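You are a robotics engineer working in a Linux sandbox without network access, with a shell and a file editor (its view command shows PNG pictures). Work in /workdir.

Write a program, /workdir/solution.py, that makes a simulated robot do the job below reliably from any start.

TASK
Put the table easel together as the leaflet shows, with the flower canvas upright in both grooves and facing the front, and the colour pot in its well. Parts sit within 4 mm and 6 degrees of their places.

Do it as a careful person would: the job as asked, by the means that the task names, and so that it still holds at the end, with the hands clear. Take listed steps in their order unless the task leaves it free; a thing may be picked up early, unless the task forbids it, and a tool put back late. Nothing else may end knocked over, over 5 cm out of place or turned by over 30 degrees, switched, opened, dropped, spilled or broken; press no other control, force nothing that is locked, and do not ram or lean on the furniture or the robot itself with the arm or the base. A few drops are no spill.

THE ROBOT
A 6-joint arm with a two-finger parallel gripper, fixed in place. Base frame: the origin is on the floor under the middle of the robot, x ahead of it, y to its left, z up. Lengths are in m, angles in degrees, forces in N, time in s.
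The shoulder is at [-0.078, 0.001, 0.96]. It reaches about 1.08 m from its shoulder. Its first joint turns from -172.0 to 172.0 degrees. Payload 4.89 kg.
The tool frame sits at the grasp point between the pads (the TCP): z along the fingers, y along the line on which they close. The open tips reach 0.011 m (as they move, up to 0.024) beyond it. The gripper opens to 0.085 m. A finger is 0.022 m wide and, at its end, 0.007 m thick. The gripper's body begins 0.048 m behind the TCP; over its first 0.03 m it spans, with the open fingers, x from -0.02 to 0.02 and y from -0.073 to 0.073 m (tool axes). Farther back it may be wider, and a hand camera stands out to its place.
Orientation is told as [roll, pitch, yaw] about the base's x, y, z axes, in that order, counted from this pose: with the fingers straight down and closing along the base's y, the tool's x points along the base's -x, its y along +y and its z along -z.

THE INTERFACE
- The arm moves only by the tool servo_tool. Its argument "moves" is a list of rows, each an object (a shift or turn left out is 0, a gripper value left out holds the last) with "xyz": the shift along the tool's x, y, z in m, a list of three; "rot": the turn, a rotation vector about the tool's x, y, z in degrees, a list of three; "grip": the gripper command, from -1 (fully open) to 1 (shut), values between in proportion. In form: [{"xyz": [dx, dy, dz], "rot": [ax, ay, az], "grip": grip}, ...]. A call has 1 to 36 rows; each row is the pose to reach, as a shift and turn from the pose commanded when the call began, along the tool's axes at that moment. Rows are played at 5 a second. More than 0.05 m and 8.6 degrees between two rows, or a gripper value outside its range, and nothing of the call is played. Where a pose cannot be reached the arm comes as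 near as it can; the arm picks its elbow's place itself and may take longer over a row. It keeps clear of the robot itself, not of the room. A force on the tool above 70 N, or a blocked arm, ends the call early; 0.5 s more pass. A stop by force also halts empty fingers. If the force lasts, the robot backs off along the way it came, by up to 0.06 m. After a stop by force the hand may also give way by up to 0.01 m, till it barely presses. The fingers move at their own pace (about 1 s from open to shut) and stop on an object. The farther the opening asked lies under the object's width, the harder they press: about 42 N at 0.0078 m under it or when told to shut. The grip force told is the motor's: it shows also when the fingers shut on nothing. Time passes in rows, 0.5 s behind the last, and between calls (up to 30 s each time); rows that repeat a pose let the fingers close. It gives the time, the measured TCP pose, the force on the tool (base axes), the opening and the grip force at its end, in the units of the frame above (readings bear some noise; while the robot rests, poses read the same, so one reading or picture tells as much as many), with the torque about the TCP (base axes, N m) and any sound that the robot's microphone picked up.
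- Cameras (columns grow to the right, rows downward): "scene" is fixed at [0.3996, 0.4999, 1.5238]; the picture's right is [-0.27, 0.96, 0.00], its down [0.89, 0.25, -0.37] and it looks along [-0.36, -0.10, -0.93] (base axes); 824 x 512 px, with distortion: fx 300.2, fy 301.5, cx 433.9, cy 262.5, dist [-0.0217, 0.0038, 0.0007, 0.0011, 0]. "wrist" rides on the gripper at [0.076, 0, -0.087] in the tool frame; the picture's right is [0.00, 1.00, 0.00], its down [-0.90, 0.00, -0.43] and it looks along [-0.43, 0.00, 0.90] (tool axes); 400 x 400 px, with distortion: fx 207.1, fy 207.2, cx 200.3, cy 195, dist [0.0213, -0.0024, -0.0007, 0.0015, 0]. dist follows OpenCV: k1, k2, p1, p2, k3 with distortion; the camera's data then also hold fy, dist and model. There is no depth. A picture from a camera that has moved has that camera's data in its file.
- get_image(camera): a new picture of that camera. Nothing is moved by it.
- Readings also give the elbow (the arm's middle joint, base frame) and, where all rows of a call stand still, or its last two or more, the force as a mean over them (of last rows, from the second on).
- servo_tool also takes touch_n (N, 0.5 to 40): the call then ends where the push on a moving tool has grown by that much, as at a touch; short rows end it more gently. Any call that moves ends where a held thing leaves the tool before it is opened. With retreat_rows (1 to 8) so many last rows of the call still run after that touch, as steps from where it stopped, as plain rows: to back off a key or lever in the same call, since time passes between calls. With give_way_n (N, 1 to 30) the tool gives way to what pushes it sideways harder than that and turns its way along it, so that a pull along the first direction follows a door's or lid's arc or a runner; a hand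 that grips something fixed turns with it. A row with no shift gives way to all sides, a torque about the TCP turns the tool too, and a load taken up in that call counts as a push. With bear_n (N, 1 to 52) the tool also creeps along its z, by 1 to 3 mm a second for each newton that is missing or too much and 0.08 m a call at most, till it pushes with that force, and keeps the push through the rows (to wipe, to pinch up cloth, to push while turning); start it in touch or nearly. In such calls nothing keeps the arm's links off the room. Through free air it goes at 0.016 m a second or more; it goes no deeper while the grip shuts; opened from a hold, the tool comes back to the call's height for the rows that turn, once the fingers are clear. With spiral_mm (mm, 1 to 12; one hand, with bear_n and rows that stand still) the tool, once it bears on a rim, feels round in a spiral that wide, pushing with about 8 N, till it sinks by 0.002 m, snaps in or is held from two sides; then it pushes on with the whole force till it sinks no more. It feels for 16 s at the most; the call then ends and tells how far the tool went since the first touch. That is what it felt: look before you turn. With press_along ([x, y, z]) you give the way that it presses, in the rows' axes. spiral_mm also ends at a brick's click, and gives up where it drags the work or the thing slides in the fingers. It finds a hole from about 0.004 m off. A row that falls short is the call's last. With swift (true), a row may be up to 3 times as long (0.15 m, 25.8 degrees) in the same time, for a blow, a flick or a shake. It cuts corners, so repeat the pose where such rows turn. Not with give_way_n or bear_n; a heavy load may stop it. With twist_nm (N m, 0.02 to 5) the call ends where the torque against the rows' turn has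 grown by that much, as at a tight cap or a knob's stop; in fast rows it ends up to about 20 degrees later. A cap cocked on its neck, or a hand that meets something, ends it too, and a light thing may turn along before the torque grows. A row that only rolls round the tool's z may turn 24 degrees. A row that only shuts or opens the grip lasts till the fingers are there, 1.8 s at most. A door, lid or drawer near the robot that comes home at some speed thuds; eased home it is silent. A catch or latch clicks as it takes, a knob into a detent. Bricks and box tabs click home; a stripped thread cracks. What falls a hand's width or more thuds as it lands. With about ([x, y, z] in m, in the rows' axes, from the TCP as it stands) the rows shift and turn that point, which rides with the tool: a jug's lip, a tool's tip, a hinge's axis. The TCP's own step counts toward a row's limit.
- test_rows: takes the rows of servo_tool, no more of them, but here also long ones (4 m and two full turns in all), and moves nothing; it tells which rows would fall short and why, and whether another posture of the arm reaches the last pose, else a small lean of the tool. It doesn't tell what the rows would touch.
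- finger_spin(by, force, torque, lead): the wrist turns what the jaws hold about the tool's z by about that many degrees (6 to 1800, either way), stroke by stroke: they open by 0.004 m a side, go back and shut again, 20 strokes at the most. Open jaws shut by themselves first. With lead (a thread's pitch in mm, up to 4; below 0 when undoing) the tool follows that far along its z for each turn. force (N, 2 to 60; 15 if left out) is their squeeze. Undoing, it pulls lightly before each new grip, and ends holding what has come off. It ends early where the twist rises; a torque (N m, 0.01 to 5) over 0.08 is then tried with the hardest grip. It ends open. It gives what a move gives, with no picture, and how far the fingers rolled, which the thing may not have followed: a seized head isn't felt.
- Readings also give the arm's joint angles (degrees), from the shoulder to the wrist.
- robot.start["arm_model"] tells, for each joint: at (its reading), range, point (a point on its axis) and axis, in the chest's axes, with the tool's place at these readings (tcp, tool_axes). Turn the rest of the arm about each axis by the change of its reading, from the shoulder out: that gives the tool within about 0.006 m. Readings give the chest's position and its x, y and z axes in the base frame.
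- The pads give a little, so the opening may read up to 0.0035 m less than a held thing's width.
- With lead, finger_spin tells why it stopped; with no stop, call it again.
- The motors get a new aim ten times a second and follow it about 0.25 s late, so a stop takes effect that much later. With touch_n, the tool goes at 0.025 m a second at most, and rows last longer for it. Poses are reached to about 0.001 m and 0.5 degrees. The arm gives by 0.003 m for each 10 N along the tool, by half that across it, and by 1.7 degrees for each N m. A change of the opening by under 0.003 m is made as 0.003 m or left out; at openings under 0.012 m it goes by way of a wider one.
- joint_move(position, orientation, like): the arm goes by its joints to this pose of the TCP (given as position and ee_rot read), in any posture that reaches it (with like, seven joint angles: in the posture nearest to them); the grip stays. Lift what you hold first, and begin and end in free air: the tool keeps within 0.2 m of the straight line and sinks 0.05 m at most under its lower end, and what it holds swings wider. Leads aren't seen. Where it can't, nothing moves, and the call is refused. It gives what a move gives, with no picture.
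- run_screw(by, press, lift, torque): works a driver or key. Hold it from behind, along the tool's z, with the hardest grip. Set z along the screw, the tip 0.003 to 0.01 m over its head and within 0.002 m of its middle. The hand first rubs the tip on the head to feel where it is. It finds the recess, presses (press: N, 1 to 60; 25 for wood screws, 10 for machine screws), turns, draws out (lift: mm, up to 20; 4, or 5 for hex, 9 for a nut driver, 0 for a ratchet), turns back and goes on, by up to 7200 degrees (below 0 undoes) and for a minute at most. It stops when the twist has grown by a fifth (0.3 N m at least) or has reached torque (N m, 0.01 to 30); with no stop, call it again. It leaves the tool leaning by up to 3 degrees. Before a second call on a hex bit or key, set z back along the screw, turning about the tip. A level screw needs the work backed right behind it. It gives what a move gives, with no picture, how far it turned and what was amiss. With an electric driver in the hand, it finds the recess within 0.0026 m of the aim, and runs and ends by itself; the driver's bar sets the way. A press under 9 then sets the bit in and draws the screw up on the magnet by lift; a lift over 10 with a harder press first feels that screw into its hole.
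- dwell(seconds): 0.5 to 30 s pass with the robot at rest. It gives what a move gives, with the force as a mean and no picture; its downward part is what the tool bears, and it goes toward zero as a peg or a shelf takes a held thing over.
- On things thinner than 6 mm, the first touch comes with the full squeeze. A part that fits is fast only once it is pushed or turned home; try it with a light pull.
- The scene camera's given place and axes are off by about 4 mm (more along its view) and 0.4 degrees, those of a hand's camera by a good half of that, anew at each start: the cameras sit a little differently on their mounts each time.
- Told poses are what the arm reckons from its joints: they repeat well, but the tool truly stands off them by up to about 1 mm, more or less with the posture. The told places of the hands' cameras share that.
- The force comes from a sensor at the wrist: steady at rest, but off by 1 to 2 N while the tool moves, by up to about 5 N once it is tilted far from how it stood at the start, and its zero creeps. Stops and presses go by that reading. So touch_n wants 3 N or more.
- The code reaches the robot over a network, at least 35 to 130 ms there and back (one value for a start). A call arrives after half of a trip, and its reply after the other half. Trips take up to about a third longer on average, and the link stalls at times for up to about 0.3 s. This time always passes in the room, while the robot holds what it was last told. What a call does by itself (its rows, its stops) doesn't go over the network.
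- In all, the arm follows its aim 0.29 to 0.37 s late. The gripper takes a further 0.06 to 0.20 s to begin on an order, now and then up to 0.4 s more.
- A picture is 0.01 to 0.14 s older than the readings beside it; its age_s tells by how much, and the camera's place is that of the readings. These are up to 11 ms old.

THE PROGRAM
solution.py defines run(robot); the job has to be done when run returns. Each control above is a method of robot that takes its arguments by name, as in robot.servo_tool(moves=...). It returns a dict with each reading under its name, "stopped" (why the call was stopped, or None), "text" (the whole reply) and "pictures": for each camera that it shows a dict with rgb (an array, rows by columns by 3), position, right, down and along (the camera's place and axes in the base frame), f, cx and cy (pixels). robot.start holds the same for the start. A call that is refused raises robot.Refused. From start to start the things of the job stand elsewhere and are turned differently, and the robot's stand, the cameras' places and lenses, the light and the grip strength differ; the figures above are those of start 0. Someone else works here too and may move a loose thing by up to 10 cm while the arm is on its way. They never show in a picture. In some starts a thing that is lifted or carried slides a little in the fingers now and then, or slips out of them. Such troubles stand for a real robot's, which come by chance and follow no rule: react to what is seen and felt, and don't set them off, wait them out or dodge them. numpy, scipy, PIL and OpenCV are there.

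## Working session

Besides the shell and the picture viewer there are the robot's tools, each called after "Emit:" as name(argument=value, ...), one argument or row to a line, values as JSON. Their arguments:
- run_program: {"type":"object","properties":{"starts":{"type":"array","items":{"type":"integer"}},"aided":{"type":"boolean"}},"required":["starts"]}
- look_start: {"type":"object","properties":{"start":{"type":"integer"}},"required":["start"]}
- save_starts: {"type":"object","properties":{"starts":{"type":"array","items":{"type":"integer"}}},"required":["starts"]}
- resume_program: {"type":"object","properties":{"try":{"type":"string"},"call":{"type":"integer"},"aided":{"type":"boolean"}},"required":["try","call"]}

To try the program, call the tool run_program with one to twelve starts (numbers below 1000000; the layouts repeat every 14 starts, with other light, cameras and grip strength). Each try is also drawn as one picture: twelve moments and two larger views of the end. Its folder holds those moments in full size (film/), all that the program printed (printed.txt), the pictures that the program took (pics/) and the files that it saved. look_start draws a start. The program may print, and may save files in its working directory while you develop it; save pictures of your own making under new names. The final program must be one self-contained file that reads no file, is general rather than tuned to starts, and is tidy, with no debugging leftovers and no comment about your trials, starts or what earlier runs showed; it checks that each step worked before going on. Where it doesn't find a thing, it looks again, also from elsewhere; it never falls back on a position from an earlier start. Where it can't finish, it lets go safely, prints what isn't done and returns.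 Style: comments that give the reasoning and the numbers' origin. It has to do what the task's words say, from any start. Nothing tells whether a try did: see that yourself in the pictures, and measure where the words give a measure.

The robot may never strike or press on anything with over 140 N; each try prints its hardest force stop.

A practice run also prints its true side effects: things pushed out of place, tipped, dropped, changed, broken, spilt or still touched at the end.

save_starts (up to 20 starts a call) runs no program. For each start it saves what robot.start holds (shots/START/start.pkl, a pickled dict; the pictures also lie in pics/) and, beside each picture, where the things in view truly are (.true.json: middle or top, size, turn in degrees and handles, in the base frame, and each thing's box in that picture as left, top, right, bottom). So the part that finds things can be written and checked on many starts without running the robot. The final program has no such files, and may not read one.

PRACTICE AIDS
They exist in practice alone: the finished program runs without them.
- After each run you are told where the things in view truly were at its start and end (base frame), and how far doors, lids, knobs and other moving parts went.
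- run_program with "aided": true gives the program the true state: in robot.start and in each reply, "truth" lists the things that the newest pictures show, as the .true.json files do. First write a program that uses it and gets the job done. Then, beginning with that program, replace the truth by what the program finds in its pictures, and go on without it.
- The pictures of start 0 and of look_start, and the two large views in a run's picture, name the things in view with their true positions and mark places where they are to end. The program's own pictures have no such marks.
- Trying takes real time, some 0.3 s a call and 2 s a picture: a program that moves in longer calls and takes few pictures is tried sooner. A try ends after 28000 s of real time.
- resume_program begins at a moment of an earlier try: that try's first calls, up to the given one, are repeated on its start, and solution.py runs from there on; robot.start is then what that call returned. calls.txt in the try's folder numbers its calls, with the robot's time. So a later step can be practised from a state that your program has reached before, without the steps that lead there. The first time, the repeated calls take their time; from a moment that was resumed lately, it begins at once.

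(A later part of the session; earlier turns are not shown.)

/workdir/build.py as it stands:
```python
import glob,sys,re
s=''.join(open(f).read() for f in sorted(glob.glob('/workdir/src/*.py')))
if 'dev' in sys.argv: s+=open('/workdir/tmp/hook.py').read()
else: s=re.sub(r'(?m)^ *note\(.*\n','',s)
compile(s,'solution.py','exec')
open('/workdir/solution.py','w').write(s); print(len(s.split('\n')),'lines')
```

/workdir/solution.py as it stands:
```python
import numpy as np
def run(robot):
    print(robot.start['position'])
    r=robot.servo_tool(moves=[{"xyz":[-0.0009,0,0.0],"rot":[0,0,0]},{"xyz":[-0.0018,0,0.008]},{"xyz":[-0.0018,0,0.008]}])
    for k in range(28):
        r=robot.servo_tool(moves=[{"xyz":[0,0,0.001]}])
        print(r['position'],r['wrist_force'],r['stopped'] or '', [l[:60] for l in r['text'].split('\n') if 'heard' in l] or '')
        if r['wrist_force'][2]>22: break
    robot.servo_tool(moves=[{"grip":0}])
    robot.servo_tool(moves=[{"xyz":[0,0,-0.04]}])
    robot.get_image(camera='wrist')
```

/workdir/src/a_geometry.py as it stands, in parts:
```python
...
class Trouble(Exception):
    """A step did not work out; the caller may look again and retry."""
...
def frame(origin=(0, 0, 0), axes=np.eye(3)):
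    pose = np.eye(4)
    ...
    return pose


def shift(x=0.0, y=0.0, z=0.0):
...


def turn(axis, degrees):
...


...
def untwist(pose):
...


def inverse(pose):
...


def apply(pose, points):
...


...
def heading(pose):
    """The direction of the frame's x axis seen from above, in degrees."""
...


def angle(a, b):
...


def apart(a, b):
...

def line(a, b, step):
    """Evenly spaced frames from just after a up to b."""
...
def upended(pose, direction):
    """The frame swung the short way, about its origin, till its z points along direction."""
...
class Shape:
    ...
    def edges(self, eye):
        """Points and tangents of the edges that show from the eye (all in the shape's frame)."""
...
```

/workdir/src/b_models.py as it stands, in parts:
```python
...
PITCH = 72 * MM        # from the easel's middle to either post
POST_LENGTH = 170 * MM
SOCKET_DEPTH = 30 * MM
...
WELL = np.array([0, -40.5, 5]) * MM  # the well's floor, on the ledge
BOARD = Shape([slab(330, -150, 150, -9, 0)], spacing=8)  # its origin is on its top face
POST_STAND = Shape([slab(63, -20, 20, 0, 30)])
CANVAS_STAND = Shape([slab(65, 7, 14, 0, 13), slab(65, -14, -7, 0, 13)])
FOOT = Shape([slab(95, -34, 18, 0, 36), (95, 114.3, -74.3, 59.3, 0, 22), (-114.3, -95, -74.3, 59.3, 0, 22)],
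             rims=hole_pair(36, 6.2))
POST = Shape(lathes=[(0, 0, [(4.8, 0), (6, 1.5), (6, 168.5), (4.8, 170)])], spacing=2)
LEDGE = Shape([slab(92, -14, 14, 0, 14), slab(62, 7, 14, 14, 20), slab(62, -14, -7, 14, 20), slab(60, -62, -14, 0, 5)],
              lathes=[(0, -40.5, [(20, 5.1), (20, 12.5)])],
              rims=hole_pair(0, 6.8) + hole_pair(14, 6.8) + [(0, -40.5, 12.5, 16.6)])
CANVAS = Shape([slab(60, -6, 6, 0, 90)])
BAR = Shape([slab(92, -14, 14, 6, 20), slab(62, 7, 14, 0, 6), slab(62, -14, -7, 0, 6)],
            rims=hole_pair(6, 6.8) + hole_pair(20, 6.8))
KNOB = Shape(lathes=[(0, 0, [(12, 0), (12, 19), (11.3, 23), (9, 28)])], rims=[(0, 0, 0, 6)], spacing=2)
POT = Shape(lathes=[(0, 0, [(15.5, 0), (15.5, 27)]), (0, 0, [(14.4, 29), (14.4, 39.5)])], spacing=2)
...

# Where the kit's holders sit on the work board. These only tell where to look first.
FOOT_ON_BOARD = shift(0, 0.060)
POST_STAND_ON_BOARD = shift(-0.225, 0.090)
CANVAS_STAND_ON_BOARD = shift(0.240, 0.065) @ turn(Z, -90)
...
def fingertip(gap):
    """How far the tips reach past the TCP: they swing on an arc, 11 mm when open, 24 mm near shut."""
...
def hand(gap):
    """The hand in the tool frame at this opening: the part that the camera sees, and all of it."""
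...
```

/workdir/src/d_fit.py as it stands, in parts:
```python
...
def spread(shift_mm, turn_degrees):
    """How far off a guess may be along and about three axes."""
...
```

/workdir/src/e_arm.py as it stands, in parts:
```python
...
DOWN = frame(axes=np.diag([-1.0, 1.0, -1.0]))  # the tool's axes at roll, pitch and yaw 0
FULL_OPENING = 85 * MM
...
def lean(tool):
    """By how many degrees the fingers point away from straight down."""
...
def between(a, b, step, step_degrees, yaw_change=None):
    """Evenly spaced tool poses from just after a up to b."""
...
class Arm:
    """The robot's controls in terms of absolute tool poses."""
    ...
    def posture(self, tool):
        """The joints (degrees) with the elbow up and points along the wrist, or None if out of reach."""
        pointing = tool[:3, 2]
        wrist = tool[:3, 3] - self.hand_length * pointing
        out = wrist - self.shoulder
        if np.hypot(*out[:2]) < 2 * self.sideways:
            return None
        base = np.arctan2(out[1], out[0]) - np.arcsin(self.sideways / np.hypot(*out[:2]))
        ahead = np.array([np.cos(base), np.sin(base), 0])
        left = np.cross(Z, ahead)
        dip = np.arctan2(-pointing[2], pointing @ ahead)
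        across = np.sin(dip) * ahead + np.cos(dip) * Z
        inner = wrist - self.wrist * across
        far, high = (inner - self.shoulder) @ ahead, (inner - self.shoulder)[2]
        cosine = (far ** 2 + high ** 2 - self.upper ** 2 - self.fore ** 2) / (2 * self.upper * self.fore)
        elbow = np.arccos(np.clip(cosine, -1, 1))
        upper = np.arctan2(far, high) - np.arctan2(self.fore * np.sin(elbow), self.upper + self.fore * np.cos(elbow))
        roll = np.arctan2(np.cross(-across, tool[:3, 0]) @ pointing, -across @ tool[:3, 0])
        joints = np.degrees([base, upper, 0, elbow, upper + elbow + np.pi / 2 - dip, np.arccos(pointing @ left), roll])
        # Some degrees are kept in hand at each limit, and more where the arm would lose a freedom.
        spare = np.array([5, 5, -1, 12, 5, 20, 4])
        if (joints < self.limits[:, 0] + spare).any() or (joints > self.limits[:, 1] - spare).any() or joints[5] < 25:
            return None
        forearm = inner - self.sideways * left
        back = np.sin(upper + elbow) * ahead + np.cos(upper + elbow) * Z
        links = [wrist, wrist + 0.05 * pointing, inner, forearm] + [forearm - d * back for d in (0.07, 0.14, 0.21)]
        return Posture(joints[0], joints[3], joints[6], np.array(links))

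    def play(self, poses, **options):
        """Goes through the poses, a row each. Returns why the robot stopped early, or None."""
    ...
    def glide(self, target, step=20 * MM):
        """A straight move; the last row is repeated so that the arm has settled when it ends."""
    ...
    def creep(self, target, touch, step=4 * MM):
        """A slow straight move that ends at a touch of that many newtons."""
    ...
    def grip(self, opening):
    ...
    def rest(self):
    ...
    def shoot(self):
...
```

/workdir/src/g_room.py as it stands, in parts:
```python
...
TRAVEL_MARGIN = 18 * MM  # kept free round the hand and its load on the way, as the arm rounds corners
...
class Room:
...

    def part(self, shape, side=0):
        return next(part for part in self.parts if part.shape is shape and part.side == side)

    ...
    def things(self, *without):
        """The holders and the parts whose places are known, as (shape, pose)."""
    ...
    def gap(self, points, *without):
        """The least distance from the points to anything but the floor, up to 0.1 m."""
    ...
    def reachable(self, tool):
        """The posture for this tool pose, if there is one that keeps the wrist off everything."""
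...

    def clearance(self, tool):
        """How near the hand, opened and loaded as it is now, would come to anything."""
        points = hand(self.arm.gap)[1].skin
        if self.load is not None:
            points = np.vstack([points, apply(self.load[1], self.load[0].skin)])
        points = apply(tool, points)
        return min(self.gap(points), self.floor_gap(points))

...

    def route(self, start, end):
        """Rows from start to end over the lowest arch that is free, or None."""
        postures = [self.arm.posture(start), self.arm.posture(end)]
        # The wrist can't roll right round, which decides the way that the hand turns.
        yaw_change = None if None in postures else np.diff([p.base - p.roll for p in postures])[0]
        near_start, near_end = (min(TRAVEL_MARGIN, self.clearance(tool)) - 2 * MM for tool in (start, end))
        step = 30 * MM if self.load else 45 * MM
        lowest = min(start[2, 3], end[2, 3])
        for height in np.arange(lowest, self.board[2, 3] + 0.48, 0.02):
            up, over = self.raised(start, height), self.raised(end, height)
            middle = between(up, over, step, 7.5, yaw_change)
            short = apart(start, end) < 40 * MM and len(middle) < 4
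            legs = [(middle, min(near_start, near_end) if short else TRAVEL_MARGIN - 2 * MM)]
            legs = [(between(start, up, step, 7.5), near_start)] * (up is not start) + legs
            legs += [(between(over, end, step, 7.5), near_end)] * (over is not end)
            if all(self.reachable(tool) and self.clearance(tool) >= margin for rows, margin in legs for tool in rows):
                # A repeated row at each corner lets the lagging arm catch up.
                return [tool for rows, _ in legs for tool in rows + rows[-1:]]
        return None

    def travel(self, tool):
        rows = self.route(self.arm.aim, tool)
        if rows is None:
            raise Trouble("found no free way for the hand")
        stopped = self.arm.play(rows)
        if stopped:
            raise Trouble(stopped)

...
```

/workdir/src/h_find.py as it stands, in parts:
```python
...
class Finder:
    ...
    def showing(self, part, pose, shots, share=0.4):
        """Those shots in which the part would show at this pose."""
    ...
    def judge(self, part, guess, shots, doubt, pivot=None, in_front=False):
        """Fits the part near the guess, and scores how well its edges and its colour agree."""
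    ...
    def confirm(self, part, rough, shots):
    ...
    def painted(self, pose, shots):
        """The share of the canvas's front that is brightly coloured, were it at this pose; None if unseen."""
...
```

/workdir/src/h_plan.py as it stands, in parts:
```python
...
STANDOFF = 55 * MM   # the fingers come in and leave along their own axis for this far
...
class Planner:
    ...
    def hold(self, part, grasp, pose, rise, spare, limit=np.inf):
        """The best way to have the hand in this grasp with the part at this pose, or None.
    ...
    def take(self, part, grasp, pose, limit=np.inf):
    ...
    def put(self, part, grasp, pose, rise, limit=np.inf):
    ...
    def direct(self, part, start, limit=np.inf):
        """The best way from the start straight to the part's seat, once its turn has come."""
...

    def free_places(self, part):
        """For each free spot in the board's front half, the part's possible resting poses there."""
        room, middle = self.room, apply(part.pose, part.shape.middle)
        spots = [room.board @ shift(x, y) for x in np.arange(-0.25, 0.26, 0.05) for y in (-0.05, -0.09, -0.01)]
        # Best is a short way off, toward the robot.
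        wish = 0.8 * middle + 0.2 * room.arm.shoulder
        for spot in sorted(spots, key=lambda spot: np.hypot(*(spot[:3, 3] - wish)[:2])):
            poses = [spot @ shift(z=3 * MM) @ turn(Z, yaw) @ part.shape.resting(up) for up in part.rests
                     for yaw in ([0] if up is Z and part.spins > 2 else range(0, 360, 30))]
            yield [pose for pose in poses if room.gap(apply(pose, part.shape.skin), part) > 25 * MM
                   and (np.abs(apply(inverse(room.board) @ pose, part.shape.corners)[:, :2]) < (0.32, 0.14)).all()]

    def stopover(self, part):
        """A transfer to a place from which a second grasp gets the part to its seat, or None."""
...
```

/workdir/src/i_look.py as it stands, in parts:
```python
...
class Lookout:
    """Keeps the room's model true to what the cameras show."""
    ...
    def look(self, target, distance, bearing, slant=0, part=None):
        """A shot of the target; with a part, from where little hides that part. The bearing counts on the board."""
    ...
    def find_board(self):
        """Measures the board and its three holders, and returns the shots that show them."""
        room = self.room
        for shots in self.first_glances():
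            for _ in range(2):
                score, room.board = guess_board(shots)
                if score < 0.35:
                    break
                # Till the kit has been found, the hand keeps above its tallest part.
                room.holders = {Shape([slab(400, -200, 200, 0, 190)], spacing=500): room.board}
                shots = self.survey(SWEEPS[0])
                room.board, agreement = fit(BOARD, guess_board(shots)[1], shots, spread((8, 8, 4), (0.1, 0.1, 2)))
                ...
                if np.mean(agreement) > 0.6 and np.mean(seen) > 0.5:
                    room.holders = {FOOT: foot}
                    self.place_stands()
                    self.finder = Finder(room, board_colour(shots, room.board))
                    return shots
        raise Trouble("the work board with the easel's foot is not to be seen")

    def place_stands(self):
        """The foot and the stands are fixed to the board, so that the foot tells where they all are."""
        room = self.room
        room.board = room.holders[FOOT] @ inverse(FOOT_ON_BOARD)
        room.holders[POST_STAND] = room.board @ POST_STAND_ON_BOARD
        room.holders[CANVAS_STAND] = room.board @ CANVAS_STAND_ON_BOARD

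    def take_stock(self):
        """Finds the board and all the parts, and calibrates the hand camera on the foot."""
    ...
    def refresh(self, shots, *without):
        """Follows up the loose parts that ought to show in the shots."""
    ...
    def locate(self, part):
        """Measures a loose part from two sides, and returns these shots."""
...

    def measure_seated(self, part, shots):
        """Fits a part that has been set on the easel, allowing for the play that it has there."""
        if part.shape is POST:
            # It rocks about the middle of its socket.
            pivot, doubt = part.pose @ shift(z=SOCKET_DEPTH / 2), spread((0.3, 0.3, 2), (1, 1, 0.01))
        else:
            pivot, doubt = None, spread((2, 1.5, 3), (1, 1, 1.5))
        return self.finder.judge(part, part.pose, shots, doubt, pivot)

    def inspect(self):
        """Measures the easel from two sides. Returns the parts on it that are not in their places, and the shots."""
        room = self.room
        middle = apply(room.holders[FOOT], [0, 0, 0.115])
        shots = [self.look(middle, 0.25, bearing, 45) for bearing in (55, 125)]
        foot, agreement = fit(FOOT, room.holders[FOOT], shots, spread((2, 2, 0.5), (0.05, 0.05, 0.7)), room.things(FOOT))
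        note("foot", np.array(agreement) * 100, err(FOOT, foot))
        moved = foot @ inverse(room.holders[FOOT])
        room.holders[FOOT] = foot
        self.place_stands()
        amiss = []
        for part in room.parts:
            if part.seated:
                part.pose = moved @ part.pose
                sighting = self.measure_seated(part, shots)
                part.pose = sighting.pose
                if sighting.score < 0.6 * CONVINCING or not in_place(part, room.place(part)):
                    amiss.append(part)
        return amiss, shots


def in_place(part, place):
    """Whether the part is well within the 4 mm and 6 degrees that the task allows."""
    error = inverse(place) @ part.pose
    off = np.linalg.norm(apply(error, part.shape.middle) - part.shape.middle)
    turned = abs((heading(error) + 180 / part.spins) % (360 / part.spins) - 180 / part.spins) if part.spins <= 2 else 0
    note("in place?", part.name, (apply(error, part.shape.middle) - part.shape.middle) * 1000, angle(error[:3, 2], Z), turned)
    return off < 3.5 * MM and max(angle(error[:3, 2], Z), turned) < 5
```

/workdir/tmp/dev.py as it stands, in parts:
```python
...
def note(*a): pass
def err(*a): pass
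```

```bash
cd /workdir && python3 - <<'E'
def sub(path,old,new):
    s=open(path).read(); assert s.count(old)==1,(path,old,s.count(old)); open(path,'w').write(s.replace(old,new))
sub('src/b_models.py','[(12, 0), (12, 19), (11.3, 23), (9, 28)])], rims=[(0, 0, 0, 6)]','[(11.8, 0), (11.8, 20), (8.8, 28)])], rims=[(0, 0, 0, 7)]')
sub('src/b_models.py','[(4.8, 0), (6, 1.5), (6, 168.5), (4.8, 170)]','[(4.8, 0), (5.9, 1.5), (5.9, 168.5), (4.8, 170)]')
sub('src/b_models.py',"# Where the kit's holders sit on the work board. These only tell where to look first.\n","# The two stands are part of the work board. The foot is loose; its usual place only tells where to look first.\n")
sub('src/e_arm.py','''        if (joints < self.limits[:, 0] + spare).any() or (joints > self.limits[:, 1] - spare).any() or joints[5] < 25:
            return None
''','''        if (joints < self.limits[:, 0] + spare).any() or (joints > self.limits[:, 1] - spare).any() or joints[5] < 25:
            return None
        if joints[1] < -12:  # leaning further back, the arm meets its own stand
            return None
''')
sub('src/g_room.py','''    def route(self, start, end):''','''    def route(self, start, end, lowest=None):''')
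sub('src/g_room.py','''        lowest = min(start[2, 3], end[2, 3])
        for height''','''        lowest = lowest or min(start[2, 3], end[2, 3])
        for height''')
sub('src/g_room.py','''    def travel(self, tool):
        rows = self.route(self.arm.aim, tool)
        if rows is None:
            raise Trouble("found no free way for the hand")
        stopped = self.arm.play(rows)
''','''    def travel(self, tool, **options):
        # On longer ways the load passes over a thing as tall as the pot, should someone have put one there.
        here = self.arm.aim
        sag = here[2, 3] - self.body(here)[:, 2].min()
        lowest = max(min(here[2, 3], tool[2, 3]), self.board[2, 3] + 50 * MM + sag)
        rows = self.route(here, tool, lowest if apart(here, tool) > 60 * MM else None)
        if rows is None:
            raise Trouble("found no free way for the hand")
        stopped = self.arm.play(rows, **options)
''')
sub('src/g_room.py','''    def clearance(self, tool):
        """How near the hand, opened and loaded as it is now, would come to anything."""
        points = hand(self.arm.gap)[1].skin
        if self.load is not None:
            points = np.vstack([points, apply(self.load[1], self.load[0].skin)])
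        points = apply(tool, points)
        return''','''    def body(self, tool):
        """Points all over the hand, opened and loaded as it is now."""
        points = hand(self.arm.gap)[1].skin
        if self.load is not None:
            points = np.vstack([points, apply(self.load[1], self.load[0].skin)])
        return apply(tool, points)

    def clearance(self, tool):
        points = self.body(tool)
        return''')
sub('src/g_room.py','''    def part(self, shape, side=0):''','''    def set_board(self, board):
        self.board = board
        self.holders[POST_STAND] = board @ POST_STAND_ON_BOARD
        self.holders[CANVAS_STAND] = board @ CANVAS_STAND_ON_BOARD

    def part(self, shape, side=0):''')
sub('src/i_look.py','''                    room.holders = {FOOT: foot}
                    self.place_stands()
''','''                    room.holders = {FOOT: foot}
                    room.set_board(room.board)
''')
sub('src/i_look.py','''    def place_stands(self):
        """The foot and the stands are fixed to the board, so that the foot tells where they all are."""
        room = self.room
        room.board = room.holders[FOOT] @ inverse(FOOT_ON_BOARD)
        room.holders[POST_STAND] = room.board @ POST_STAND_ON_BOARD
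        room.holders[CANVAS_STAND] = room.board @ CANVAS_STAND_ON_BOARD

''','')
sub('src/i_look.py','''        self.place_stands()
        self.refresh(shots[:3])
''','''        level = shift(z=room.holders[FOOT][2, 3] - room.board[2, 3]) @ room.board
        room.set_board(fit(BOARD, level, shots[:3], spread((4, 4, 0.1), (0.05, 0.05, 0.5)))[0])
        note("board", untwist(room.board) * 1000)
        self.refresh(shots[:3])
''')
s=open('src/i_look.py').read()
s=s[:s.index('    def measure_seated')]+'''    def measure_seated(self, part, shots):
        """Fits a part that has been set on the easel, allowing for the play that it has there."""
        if part.shape is POST:
            # It rocks about the middle of its socket.
            guess = upended(self.room.place(part) @ shift(z=SOCKET_DEPTH / 2), part.pose[:3, 2])
            return self.finder.judge(part, guess @ shift(z=-SOCKET_DEPTH / 2), shots,
                                     spread((0.3, 0.3, 2), (1, 1, 0.01)), guess)
        guess = upended(shift(z=self.room.place(part)[2, 3] - part.pose[2, 3]) @ part.pose, Z)
        tilt = 4 if part.spins > 2 else 0.5  # a knob or the pot might sit cocked
        return self.finder.judge(part, guess, shots, spread((2, 1.5, 3), (tilt, tilt, 1.5)))

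    def inspect(self):
        """Measures the easel from two sides. Returns the parts on it that are not in their places, and the shots."""
        room = self.room
        middle = apply(room.holders[FOOT], [0, 0, 0.115])
        shots = [self.look(middle, 0.25, bearing, 45) for bearing in (55, 125)]
        foot, agreement = fit(FOOT, room.holders[FOOT], shots, spread((2, 2, 0.05), (0.01, 0.01, 0.7)),
                              room.things(FOOT))
        note("foot", np.array(agreement) * 100, err(FOOT, foot))
        moved = foot @ inverse(room.holders[FOOT])
        room.holders[FOOT] = foot
        amiss = []
        for part in room.parts:
            if part.seated:
                part.pose = moved @ part.pose
                sighting = self.measure_seated(part, shots)
                part.pose = sighting.pose
                if sighting.score < 0.6 * CONVINCING or not in_place(part, room.place(part)):
                    amiss.append(part)
        return amiss, shots


def in_place(part, place):
    """Whether the part is within the task's 4 mm and 6 degrees, less what the measuring may be off by."""
    error = inverse(place) @ part.pose
    off = np.linalg.norm(apply(error, part.shape.middle) - part.shape.middle)
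    turned = abs((heading(error) + 180 / part.spins) % (360 / part.spins) - 180 / part.spins) if part.spins <= 2 else 0
    note("in place?", part.name, (apply(error, part.shape.middle) - part.shape.middle) * 1000, angle(error[:3, 2], Z), turned)
    return off < 3 * MM and max(angle(error[:3, 2], Z), turned) < 5
'''
open('src/i_look.py','w').write(s)
sub('src/h_plan.py','''    def free_places(self, part):''','''    def press(self, part):
        """A hold in which the shut fingertips, or their lower edge, rest on the middle of the part's top."""
        top = shift(z=part.shape.corners[:, 2].max())
        holds = [self.hold(part, Grasp(0, top @ turn(Y, tilt) @ DOWN @ shift(edge, 0, -fingertip(0)), 0, 0),
                           part.pose, 20 * MM, [0]) for tilt, edge in ((0, 0), (15, 10 * MM), (30, 10 * MM))]
        return next(filter(None, holds), None)

    def free_places(self, part):''')
E
python3 - <<'E'
exec(open('/workdir/tmp/dev.py').read())
for tilt,edge in ((15,10*MM),(15,-10*MM)):
    T=turn(Y,tilt)@DOWN@shift(edge,0,-fingertip(0))
    print(edge,apply(T,[[0.011,0,fingertip(0)],[-0.011,0,fingertip(0)]])*1000)
E
cat > src/j_hand.py <<'E'


# ----------------------------------------------------------------------------
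# Taking, fitting and letting go
# ----------------------------------------------------------------------------

HOVER = 9 * MM   # above the first contact, where the hold is measured for the last time
FINE = 0.8 * MM  # the arm stops 0.3 s late; with rows this short that adds 3 N to a touch
COARSE = 4 * MM
TOUCH = 3.5      # N; a knob that is pushed on a rim with 8 N tips in the fingers
PRESS = 32       # N, to send a knob home; its fit takes about 14 N
# Sideways offsets to try when a part lands on a rim. The holes catch what is within 1.1 mm of their middle.
POKES = sorted((np.array([i + j % 2 / 2, j * 0.87, 0]) * 1.6 * MM for i in range(-3, 3) for j in range(-2, 3)),
               key=np.linalg.norm)[:19]


class Handler:
    def __init__(self, arm, room, lookout):
        self.arm, self.room, self.lookout = arm, room, lookout
        self.held = None     # the part in the fingers
        self.taken = None    # the hold that it was taken with
        self.trusted = None  # its pose in the tool frame, as grasped or as found after it last slid

    @property
    def in_hand(self):
        return self.room.load[1]

    def carried(self):
        """The held part's pose in the room."""
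        return self.arm.tool @ self.in_hand

    def gripping(self):
        return self.held is not None and self.arm.gap > self.taken.grasp.width - 5 * MM

    def last_look(self, part, shots):
        """From the standoff: makes sure that nobody has moved the part, and measures it once more."""
        finder, shot = self.lookout.finder, self.arm.shoot()
        if not finder.showing(part, part.pose, [shot]):
            return part.pose
        sighting = finder.confirm(part, part.pose, [shot])
        drift = np.linalg.norm(apply(sighting.pose, part.shape.middle) - apply(part.pose, part.shape.middle))
        if sighting.score < 0.6 * CONVINCING or drift > 5 * MM:
            raise Trouble(f"the {part.name} is no longer where it was")
        return finder.confirm(part, part.pose, shots + [shot]).pose

    def grasp(self, part, hold, shots):
        arm, room = self.arm, self.room
        arm.grip(hold.opening)
        room.travel(hold.tool @ shift(z=-STANDOFF))
        pose = part.pose if part.seated else self.last_look(part, shots)
        tool, part.pose = pose @ inverse(part.pose) @ hold.tool, pose
        arm.glide(tool @ shift(z=-STANDOFF), COARSE)
        if arm.creep(tool, 5) and apart(arm.tool, tool) > 2 * MM:
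            raise Trouble(f"the fingers met something on their way to the {part.name}")
        arm.grip(0)
        # The pads give, and a skewed hand spans the part's edges.
        if not -3.5 * MM < arm.gap - hold.grasp.width < (7 if hold.grasp.skew else 2.5) * MM:
            arm.grip(hold.opening)
            raise Trouble(f"the fingers did not get the {part.name}")
        # Closing centres the part between the pads.
        self.trusted = inverse(arm.tool) @ tool @ inverse(hold.grasp.tool)
        self.trusted[1, 3] = inverse(hold.grasp.tool)[1, 3]
        self.trusted[:3, :3] = inverse(hold.grasp.tool)[:3, :3]
        self.trusted[0, 3] = inverse(hold.grasp.tool)[0, 3]
        self.held, self.taken, room.load = part, hold._replace(tool=arm.tool), (part.shape, self.trusted)
        part.pose, part.seated = None, False

    def lift(self):
        """Straight up, till the load is out of whatever it stood in."""
        arm, room = self.arm, self.room
        rise = 25 * MM
        while rise < 0.18 and room.reachable(shift(z=rise + 10 * MM) @ arm.aim):
            if room.gap(apply(shift(z=rise) @ self.carried(), self.held.shape.skin)) > 10 * MM:
                break
            rise += 10 * MM
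        if arm.creep(shift(z=rise) @ arm.aim, 10):
            raise Trouble(f"the {self.held.name} did not come up")

    def check_hold(self):
        """Measures how the part sits in the fingers, as it may have slid."""
        part, grasp = self.held, self.taken.grasp
        if not self.gripping():
            raise Trouble(f"the {part.name} slipped out of the fingers")
        shot = self.arm.shoot()
        pivot = shot.tool @ shift(z=fingertip(grasp.width) - 8 * MM)
        # One view tells distance only to 2 mm, so the grasp is trusted unless the picture speaks against it.
        # Flat pads leave the part free only to slide between them and to swing about the closing line.
        firm, loose = (self.lookout.finder.judge(part, shot.tool @ self.trusted, [shot], doubt, pivot, in_front=True)
                       for doubt in (spread((0.5, 0.3, 0.7), (0.3, 0.5, 0.5)),
                                     spread((3, 0.7, 5), (0.7 + abs(grasp.skew) / 2, 5, 3 if part.shape is LEDGE else 0.7))))
        pull = untwist(inverse(pivot) @ firm.pose @ inverse(self.trusted) @ inverse(shot.tool) @ pivot)
        slid = loose.score > firm.score + 0.08 or np.linalg.norm(pull[:3]) > 1.5 * MM
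        sighting = loose if slid else firm
        note("hold", "SLID" * int(slid), np.array([firm.score, loose.score]) * 100, *[untwist(inverse(shot.tool) @ s.pose @ grasp.tool) * ([1000] * 3 + [57.3] * 3) for s in (firm, loose)])
        if sighting.score < 0.6 * CONVINCING:
            raise Trouble(f"the {part.name} does not sit in the fingers as it should")
        self.room.load = (part.shape, inverse(shot.tool) @ sighting.pose)
        if slid:
            self.trusted = self.in_hand

    def release(self, opening):
        """Opens the fingers and draws them back."""
        self.held.pose = self.carried()
        self.arm.grip(max(opening, self.arm.gap + 6 * MM))
        self.held, self.room.load = None, None
        self.back_off()

    def back_off(self):
        self.arm.creep(self.arm.aim @ shift(z=-STANDOFF), 15, 5 * MM)

    def set_down(self, put):
        """Stands the held part on the board, away from its seat."""
        arm, part = self.arm, self.held
        self.check_hold()
        tool = put.tool @ inverse(put.grasp.tool) @ inverse(self.in_hand)
        self.room.travel(shift(z=25 * MM) @ tool)
        rows = between(arm.aim, shift(z=5 * MM) @ tool, COARSE, 1)
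        if not arm.play(rows + between(rows[-1], shift(z=-15 * MM) @ tool, FINE, 1), touch_n=TOUCH):
            raise Trouble(f"the {part.name} did not come down on the board")
        self.release(put.opening)

    def target(self, part):
        """The part's seat, going by the parts that it rests on as they were measured."""
        room, place = self.room, self.room.place(part)
        if part.shape is POT:
            return frame(apply(room.part(LEDGE).pose, WELL), place[:3, :3])
        if part.shape in (CANVAS, BAR):
            # The canvas has to line up with the ledge's groove, and the bar's groove with the canvas's top.
            under, top = (room.part(LEDGE), 17 * MM) if part.shape is CANVAS else (room.part(CANVAS), 87 * MM)
            offset = inverse(place) @ under.pose @ shift(z=top)
            return place @ shift(y=offset[1, 3]) @ turn(Z, heading(offset))
        return place

    def way_in(self, part):
        """The part's poses, close together, from the hover to a little below its seat."""
        seat = self.target(part)

        def above(height):
            return shift(z=height) @ seat

        def top(side):
            return apply(self.room.part(POST, side).pose, POST_LENGTH * Z)

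        # The posts rock in their sockets: their tops are met where they are, and then drawn upright.
        if part.shape in (LEDGE, BAR):
            # Held askew, the part catches the tops one after the other, however far apart they are.
            askew = turn(Z, np.degrees(np.arctan2(*(top(1) - top(-1))[1::-1]))) @ turn(Y, 2.5)
            drop, mouth = 2 * PITCH * np.sin(np.radians(2.5)), part.shape.rims[0, 2]

            def over(side, depth):
                return frame(top(side) - depth * Z) @ askew @ shift(-side * PITCH, 0, -mouth)

            legs = [(over(1, -HOVER), FINE), (over(1, 4 * MM), FINE), (over(-1, 4 * MM - drop), FINE),
                    (over(-1, 3 * MM), FINE), (above(part.entry - 22 * MM), 2 * MM), (above(10 * MM), COARSE)]
        elif part.shape is KNOB:
            legs = [(frame(top(part.side) + height * Z, seat[:3, :3]), FINE) for height in (HOVER, -5 * MM)]
            legs.append((above(5 * MM), FINE))
        else:
            legs = [(above(part.entry + HOVER), FINE), (above(max(part.entry - 4 * MM, 6 * MM)), FINE),
                    (above(5 * MM), 2 * MM)]
        legs.append((above(-8 * MM), FINE))
        return [legs[0][0]] + [pose for (a, _), (b, step) in zip(legs, legs[1:]) for pose in line(a, b, step)]

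    def spin(self, part, put):
        """Which of the part's look-alike turns the planned hold has it in."""
        return turn(Z, heading(inverse(self.room.place(part)) @ put.tool @ inverse(put.grasp.tool)))

    def carry(self, part, put):
        """Takes the held part to the hover above its seat."""
        self.lift()
        self.check_hold()
        hover = self.way_in(part)[0] @ self.spin(part, put) @ inverse(self.in_hand)
        self.room.travel(shift(z=10 * MM) @ hover)
        self.arm.glide(hover)

    def insert(self, part, put):
        """Lowers the held part into its seat by feel. Where it lands on a rim, it tries a little to the side."""
        arm = self.arm
        way = [pose @ self.spin(part, put) for pose in self.way_in(part)]

        def descend(poke, touch):
            """Returns how far above its seat the part came to rest."""
            aside, level = frame(self.room.holders[FOOT][:3, :3] @ poke), self.carried()[2, 3]
            rows = [aside @ pose @ inverse(self.in_hand) for pose in way if pose[2, 3] < level + FINE / 2]
            if rows:
                arm.play(between(arm.aim, rows[0], FINE, 1) + rows[1:], touch_n=touch)
            if not self.gripping():
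                raise Trouble(f"the {part.name} slipped out of the fingers")
            note("poke", poke * 1000, "height", (self.carried()[2, 3] - self.target(part)[2, 3]) * 1000, arm.force)
            return self.carried()[2, 3] - self.target(part)[2, 3]

        for poke in [y * MM * Y for y in (0, 1, -1, 2, -2, 3, -3)] if part.shape is CANVAS else POKES:
            self.check_hold()
            height = descend(poke, TOUCH)
            if height < -6 * MM:
                raise Trouble(f"the {part.name} met nothing at its seat")
            # A knob goes on freely for 4 mm and then sticks; everything else slides home by its weight.
            if height < (part.entry - 2.5 * MM if part.shape is KNOB else 3 * MM):
                if part.shape is KNOB:
                    descend(0 * poke, 7)
                self.release(put.opening)
                part.seated = True
                return
            arm.glide(shift(z=5 * MM) @ arm.aim)
        raise Trouble(f"the {part.name} would not go into its seat")

    def press_home(self, hold):
        """Presses a knob down from its top, as it would slide in the fingers before it is home."""
        arm = self.arm
        arm.grip(0)
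        self.room.travel(shift(z=20 * MM) @ hold.tool)
        arm.creep(shift(z=-8 * MM) @ hold.tool, TOUCH, 1.5 * MM)
        top = arm.tool
        arm.creep(shift(z=-26 * MM) @ arm.aim, PRESS, FINE)
        note("pressed", (top[2, 3] - arm.tool[2, 3]) * 1000, (arm.tool[2, 3] - hold.tool[2, 3]) * 1000)
        arm.glide(shift(z=30 * MM) @ hold.tool, 10 * MM)

    def recover(self):
        """After trouble: empties the hand and draws it clear. What is still held goes back, feeling its way."""
        arm, room = self.arm, self.room
        if self.gripping():
            with contextlib.suppress(Trouble):
                self.lift()
                room.travel(shift(z=self.held.entry * (self.held.shape is POST) + 25 * MM) @ self.taken.tool, touch_n=6)
                arm.creep(shift(z=-3 * MM) @ self.taken.tool, TOUCH, 2 * MM)
            self.release(self.taken.opening)
        else:
            self.held, room.load = None, None
            if room.clearance(arm.aim) < TRAVEL_MARGIN:
                self.back_off()
E
cat > src/k_job.py <<'E'


# ----------------------------------------------------------------------------
# The job
# ----------------------------------------------------------------------------

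ATTEMPTS = 3  # for each part


class Job:
    def __init__(self, robot):
        self.arm = Arm(robot)
        self.room = Room(self.arm)
        self.lookout = Lookout(self.arm, self.room)
        self.planner = Planner(self.room)
        self.handler = Handler(self.arm, self.room, self.lookout)

    def mount(self, part):
        """Takes the part to its seat, by way of a free spot on the board if one grasp can't do it."""
        handler = self.handler
        for _ in range(3):
            self.arm.grip(FULL_OPENING)
            shots = self.lookout.locate(part)
            if part.shape is CANVAS:
                note("painted", self.lookout.finder.painted(part.pose, shots), self.lookout.finder.painted(part.pose @ turn(Z, 180), shots))
            transfer = self.planner.direct(part, part.pose)
            if transfer:
                note("direct", transfer.cost, lean(transfer.take.tool), lean(transfer.put.tool))
                handler.grasp(part, transfer.take, shots)
                handler.carry(part, transfer.put)
                handler.insert(part, transfer.put)
                if part.shape is KNOB:
                    handler.press_home(self.planner.press(part))
                return
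            transfer = self.planner.stopover(part)
            if transfer is None:
                break
            note("stopover", transfer.cost, lean(transfer.take.tool), lean(transfer.put.tool), transfer.take.grasp.skew)
            handler.grasp(part, transfer.take, shots)
            handler.lift()
            handler.set_down(transfer.put)
        raise Trouble(f"no grasp gets the {part.name} to its seat")

    def run(self):
        self.lookout.take_stock()
        for part in self.room.parts:
            for _ in range(ATTEMPTS):
                note("=====", part.name, part.side)
                try:
                    self.mount(part)
                    self.arm.grip(FULL_OPENING)
                    amiss, shots = self.lookout.inspect()
                    if amiss:
                        print("amiss:", [p.name for p in amiss])
                    break
                except Trouble as trouble:
                    print(f"{part.name}: {trouble}")
                    self.handler.recover()
            else:
                return


def run(robot):
    Job(robot).run()
E
python3 build.py dev
```

```text
0.01 [[-20.284   0.      5.435]
 [  0.966   0.     -0.259]]
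-0.01 [[-0.966  0.     0.259]
 [20.284  0.    -5.435]]
1631 lines
```

```bash
cd /workdir && python3 - <<'E'
def sub(path,old,new):
    s=open(path).read(); assert s.count(old)==1,(path,old,s.count(old)); open(path,'w').write(s.replace(old,new))
sub('src/j_hand.py','''        # Closing centres the part between the pads.
        self.trusted = inverse(arm.tool) @ tool @ inverse(hold.grasp.tool)
        self.trusted[1, 3] = inverse(hold.grasp.tool)[1, 3]
        self.trusted[:3, :3] = inverse(hold.grasp.tool)[:3, :3]
        self.trusted[0, 3] = inverse(hold.grasp.tool)[0, 3]
''','''        # Closing centres the part between the pads, but does not make up for where the hand fell short.
        self.trusted = frame(apply(inverse(arm.tool), tool[:3, 3]) * [1, 0, 1]) @ inverse(hold.grasp.tool)
''')
E
python3 build.py dev; git add -A src build.py >/dev/null; git -c user.name=a -c user.email=a@b commit -qm wip
```

```text
1628 lines
bash: git: command not found
bash: git: command not found
```

Emit:
run_program(
  starts=[2,6,13,0],
  aided=true,
)

```text
start 2: the program ran to its end; ended at 460 s after 211 calls; force stops 0; side effects: none; picture: runs/015_start2/film.png
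truly, at the start (base frame, m): easel post middle [0.255, 0.677, 0.834], turned 0.0 degrees; post knob middle [0.152, 0.73, 0.763], turned 147.0 degrees; easel post middle [0.185, 0.677, 0.834], turned 0.0 degrees; post knob middle [0.289, 0.76, 0.752], turned 174.0 degrees; easel ledge middle [0.245, 0.493, 0.759], turned 0.0 degrees; flower canvas middle [0.685, 0.652, 0.794], turned -90.0 degrees; clamp bar middle [0.785, 0.643, 0.757], turned 116.0 degrees; sealed colour pot middle [0.425, 0.482, 0.769], turned -77.0 degrees; easel work board middle [0.445, 0.587, 0.759], turned 0.0 degrees; easel foot middle [0.445, 0.639, 0.767], turned 0.0 degrees
truly, at the end (base frame, m): easel post middle [0.373, 0.647, 0.84], turned -14.0 degrees; post knob middle [0.289, 0.76, 0.752], turned 174.0 degrees; easel ledge middle [0.445, 0.622, 0.795], turned 0.0 degrees; clamp bar middle [0.445, 0.647, 0.893], turned 0.0 degrees; sealed colour pot middle [0.425, 0.482, 0.769], turned -77.0 degrees; easel foot middle [0.445, 0.639, 0.767], turned 0.0 degrees; painting shirt middle [0.386, 0.935, 0.776], its own corners (two of the hem, then the upper outer ends) [[0.39, 0.856, 0.745], [0.382, 0.928, 0.745], [0.484, 0.984, 0.745], [0.309, 0.88, 0.745]], the middle of its top edge [0.409, 1.019, 0.749], 21% lying open; washing tub middle [0.395, 0.932, 0.782], turned 0.0 degrees; easel work board middle [0.445, 0.587, 0.759], turned 0.0 degrees
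amiss: ['post']
amiss: ['post', 'canvas']
amiss: ['canvas']
knob: found no free way for the hand
knob: found no free way for the hand
knob: found no free way for the hand

start 6: the program ran to its end; ended at 529 s after 233 calls; force stops 0; side effects: none; picture: runs/015_start6/film.png
truly, at the start (base frame, m): easel post middle [0.305, 0.577, 0.834], turned 0.0 degrees; post knob middle [0.144, 0.469, 0.752], turned 100.0 degrees; easel post middle [0.235, 0.577, 0.834], turned 0.0 degrees; post knob middle [0.3, 0.467, 0.763], turned -169.0 degrees; easel ledge middle [0.263, 0.372, 0.759], turned 173.0 degrees; flower canvas middle [0.735, 0.552, 0.794], turned -90.0 degrees; clamp bar middle [0.695, 0.397, 0.759], turned 0.0 degrees; sealed colour pot middle [0.495, 0.397, 0.769], turned 0.0 degrees; easel work board middle [0.495, 0.487, 0.759], turned 0.0 degrees; easel foot middle [0.495, 0.539, 0.767], turned 0.0 degrees
truly, at the end (base frame, m): easel post middle [0.568, 0.548, 0.84], turned -31.0 degrees; post knob middle [0.425, 0.548, 0.925], turned 60.0 degrees; easel post middle [0.424, 0.548, 0.84], turned -14.0 degrees; post knob middle [0.569, 0.548, 0.925], turned 176.0 degrees; easel ledge middle [0.495, 0.524, 0.795], turned 0.0 degrees; flower canvas middle [0.495, 0.548, 0.844], turned 0.0 degrees; clamp bar middle [0.497, 0.549, 0.893], turned 0.0 degrees; sealed colour pot middle [0.495, 0.509, 0.81], turned 61.0 degrees; easel foot middle [0.495, 0.54, 0.767], turned 0.0 degrees; easel work board middle [0.495, 0.487, 0.759], turned 0.0 degrees; painting shirt middle [0.436, 0.835, 0.776], its own corners (two of the hem, then the upper outer ends) [[0.44, 0.756, 0.745], [0.432, 0.828, 0.745], [0.534, 0.884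, 0.745], [0.359, 0.78, 0.745]], the middle of its top edge [0.459, 0.919, 0.749], 21% lying open; washing tub middle [0.445, 0.832, 0.782], turned 0.0 degrees
truly, parts that move: white kit box right front ear turns from 90 (shut) to 0 (open) degrees: -0 at the start, -0 to -0 on the way, -0 at the end; white kit box right side turns from 90 (shut) to 0 (open) degrees: 0 at the start, 0 to 0 on the way, 0 at the end
amiss: ['canvas']
amiss: ['canvas']
amiss: ['canvas', 'clamp bar']
amiss: ['canvas', 'clamp bar', 'knob', 'knob']

start 13: the program ran to its end; ended at 580 s after 268 calls; force stops 0; side effects: none; picture: runs/015_start13/film.png
truly, at the start (base frame, m): easel post middle [0.482, 0.617, 0.834], turned -45.0 degrees; post knob middle [0.313, 0.708, 0.754], turned -163.0 degrees; easel post middle [0.433, 0.666, 0.834], turned -45.0 degrees; post knob middle [0.578, 0.646, 0.754], turned -173.0 degrees; easel ledge middle [0.36, 0.464, 0.759], turned 124.0 degrees; flower canvas middle [0.769, 0.295, 0.794], turned -135.0 degrees; clamp bar middle [0.864, 0.27, 0.759], turned 53.0 degrees; sealed colour pot middle [0.489, 0.355, 0.769], turned -45.0 degrees; easel work board middle [0.553, 0.419, 0.759], turned -45.0 degrees; easel foot middle [0.59, 0.456, 0.767], turned -45.0 degrees
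truly, at the end (base frame, m): easel post middle [0.647, 0.411, 0.84], turned -56.0 degrees; post knob middle [0.647, 0.411, 0.925], turned 166.0 degrees; easel post middle [0.544, 0.512, 0.84], turned -58.0 degrees; post knob middle [0.544, 0.512, 0.925], turned -173.0 degrees; easel ledge middle [0.579, 0.444, 0.795], turned -45.0 degrees; flower canvas middle [0.596, 0.461, 0.844], turned -44.0 degrees; clamp bar middle [0.596, 0.462, 0.893], turned -44.0 degrees; sealed colour pot middle [0.567, 0.432, 0.81], turned -30.0 degrees; easel foot middle [0.59, 0.456, 0.767], turned -45.0 degrees; easel work board middle [0.553, 0.419, 0.759], turned -45.0 degrees; painting shirt middle [0.757, 0.707, 0.776], its own corners (two of the hem, then the upper outer ends) [[0.704, 0.647, 0.745], [0.75, 0.704, 0.745], [0.862, 0.672, 0.745], [0.664, 0.722, 0.745]], the middle of its top edge [0.833, 0.75, 0.749], 21% lying open; washing tub middle [0.762, 0.698, 0.782], turned -45.0 degrees
truly, parts that move: white kit box right front ear turns from 90 (shut) to 0 (open) degrees: -0 at the start, -0 to -0 on the way, -0 at the end; white kit box inner wall turns from 90 (shut) to 0 (open) degrees: -0 at the start, -0 to -0 on the way, -0 at the end; white kit box right side turns from 90 (shut) to 0 (open) degrees: 0 at the start, 0 to 0 on the way, 0 at the end; white kit box front wall turns from 90 (shut) to 0 (open) degrees: -0 at the start, -0 to -0 on the way, -0 at the end
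knob: the fingers did not get the knob
amiss: ['canvas']
amiss: ['canvas']
amiss: ['canvas']

start 0: the program ran to its end; ended at 552 s after 247 calls; force stops 0; side effects: none; picture: runs/015_start0/film.png
truly, at the start (base frame, m): easel post middle [0.355, 0.677, 0.834], turned 0.0 degrees; post knob middle [0.231, 0.562, 0.763], turned 74.0 degrees; easel post middle [0.285, 0.677, 0.834], turned 0.0 degrees; post knob middle [0.338, 0.644, 0.763], turned -180.0 degrees; easel ledge middle [0.345, 0.493, 0.759], turned 0.0 degrees; sealed colour pot middle [0.545, 0.497, 0.769], turned 0.0 degrees
truly, at the end (base frame, m): easel post middle [0.474, 0.647, 0.84], turned -15.0 degrees; post knob middle [0.618, 0.647, 0.925], turned 15.0 degrees; easel post middle [0.618, 0.647, 0.84], turned -14.0 degrees; post knob middle [0.474, 0.647, 0.925], turned 135.0 degrees; easel ledge middle [0.545, 0.623, 0.795], turned 0.0 degrees; flower canvas middle [0.545, 0.648, 0.844], turned 0.0 degrees; clamp bar middle [0.547, 0.648, 0.893], turned 180.0 degrees; sealed colour pot middle [0.546, 0.607, 0.81], turned 61.0 degrees; easel foot middle [0.545, 0.639, 0.767], turned 0.0 degrees; easel work board middle [0.545, 0.587, 0.759], turned 0.0 degrees; painting shirt middle [0.486, 0.935, 0.776], its own corners (two of the hem, then the upper outer ends) [[0.49, 0.856, 0.745], [0.482, 0.928, 0.745], [0.584, 0.984, 0.745], [0.409, 0.88, 0.745]], the middle of its top edge [0.509, 1.019, 0.749], 21% lying open; washing tub middle [0.495, 0.932, 0.782], turned 0.0 degrees
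amiss: ['canvas']
amiss: ['canvas']
amiss: ['canvas']
```

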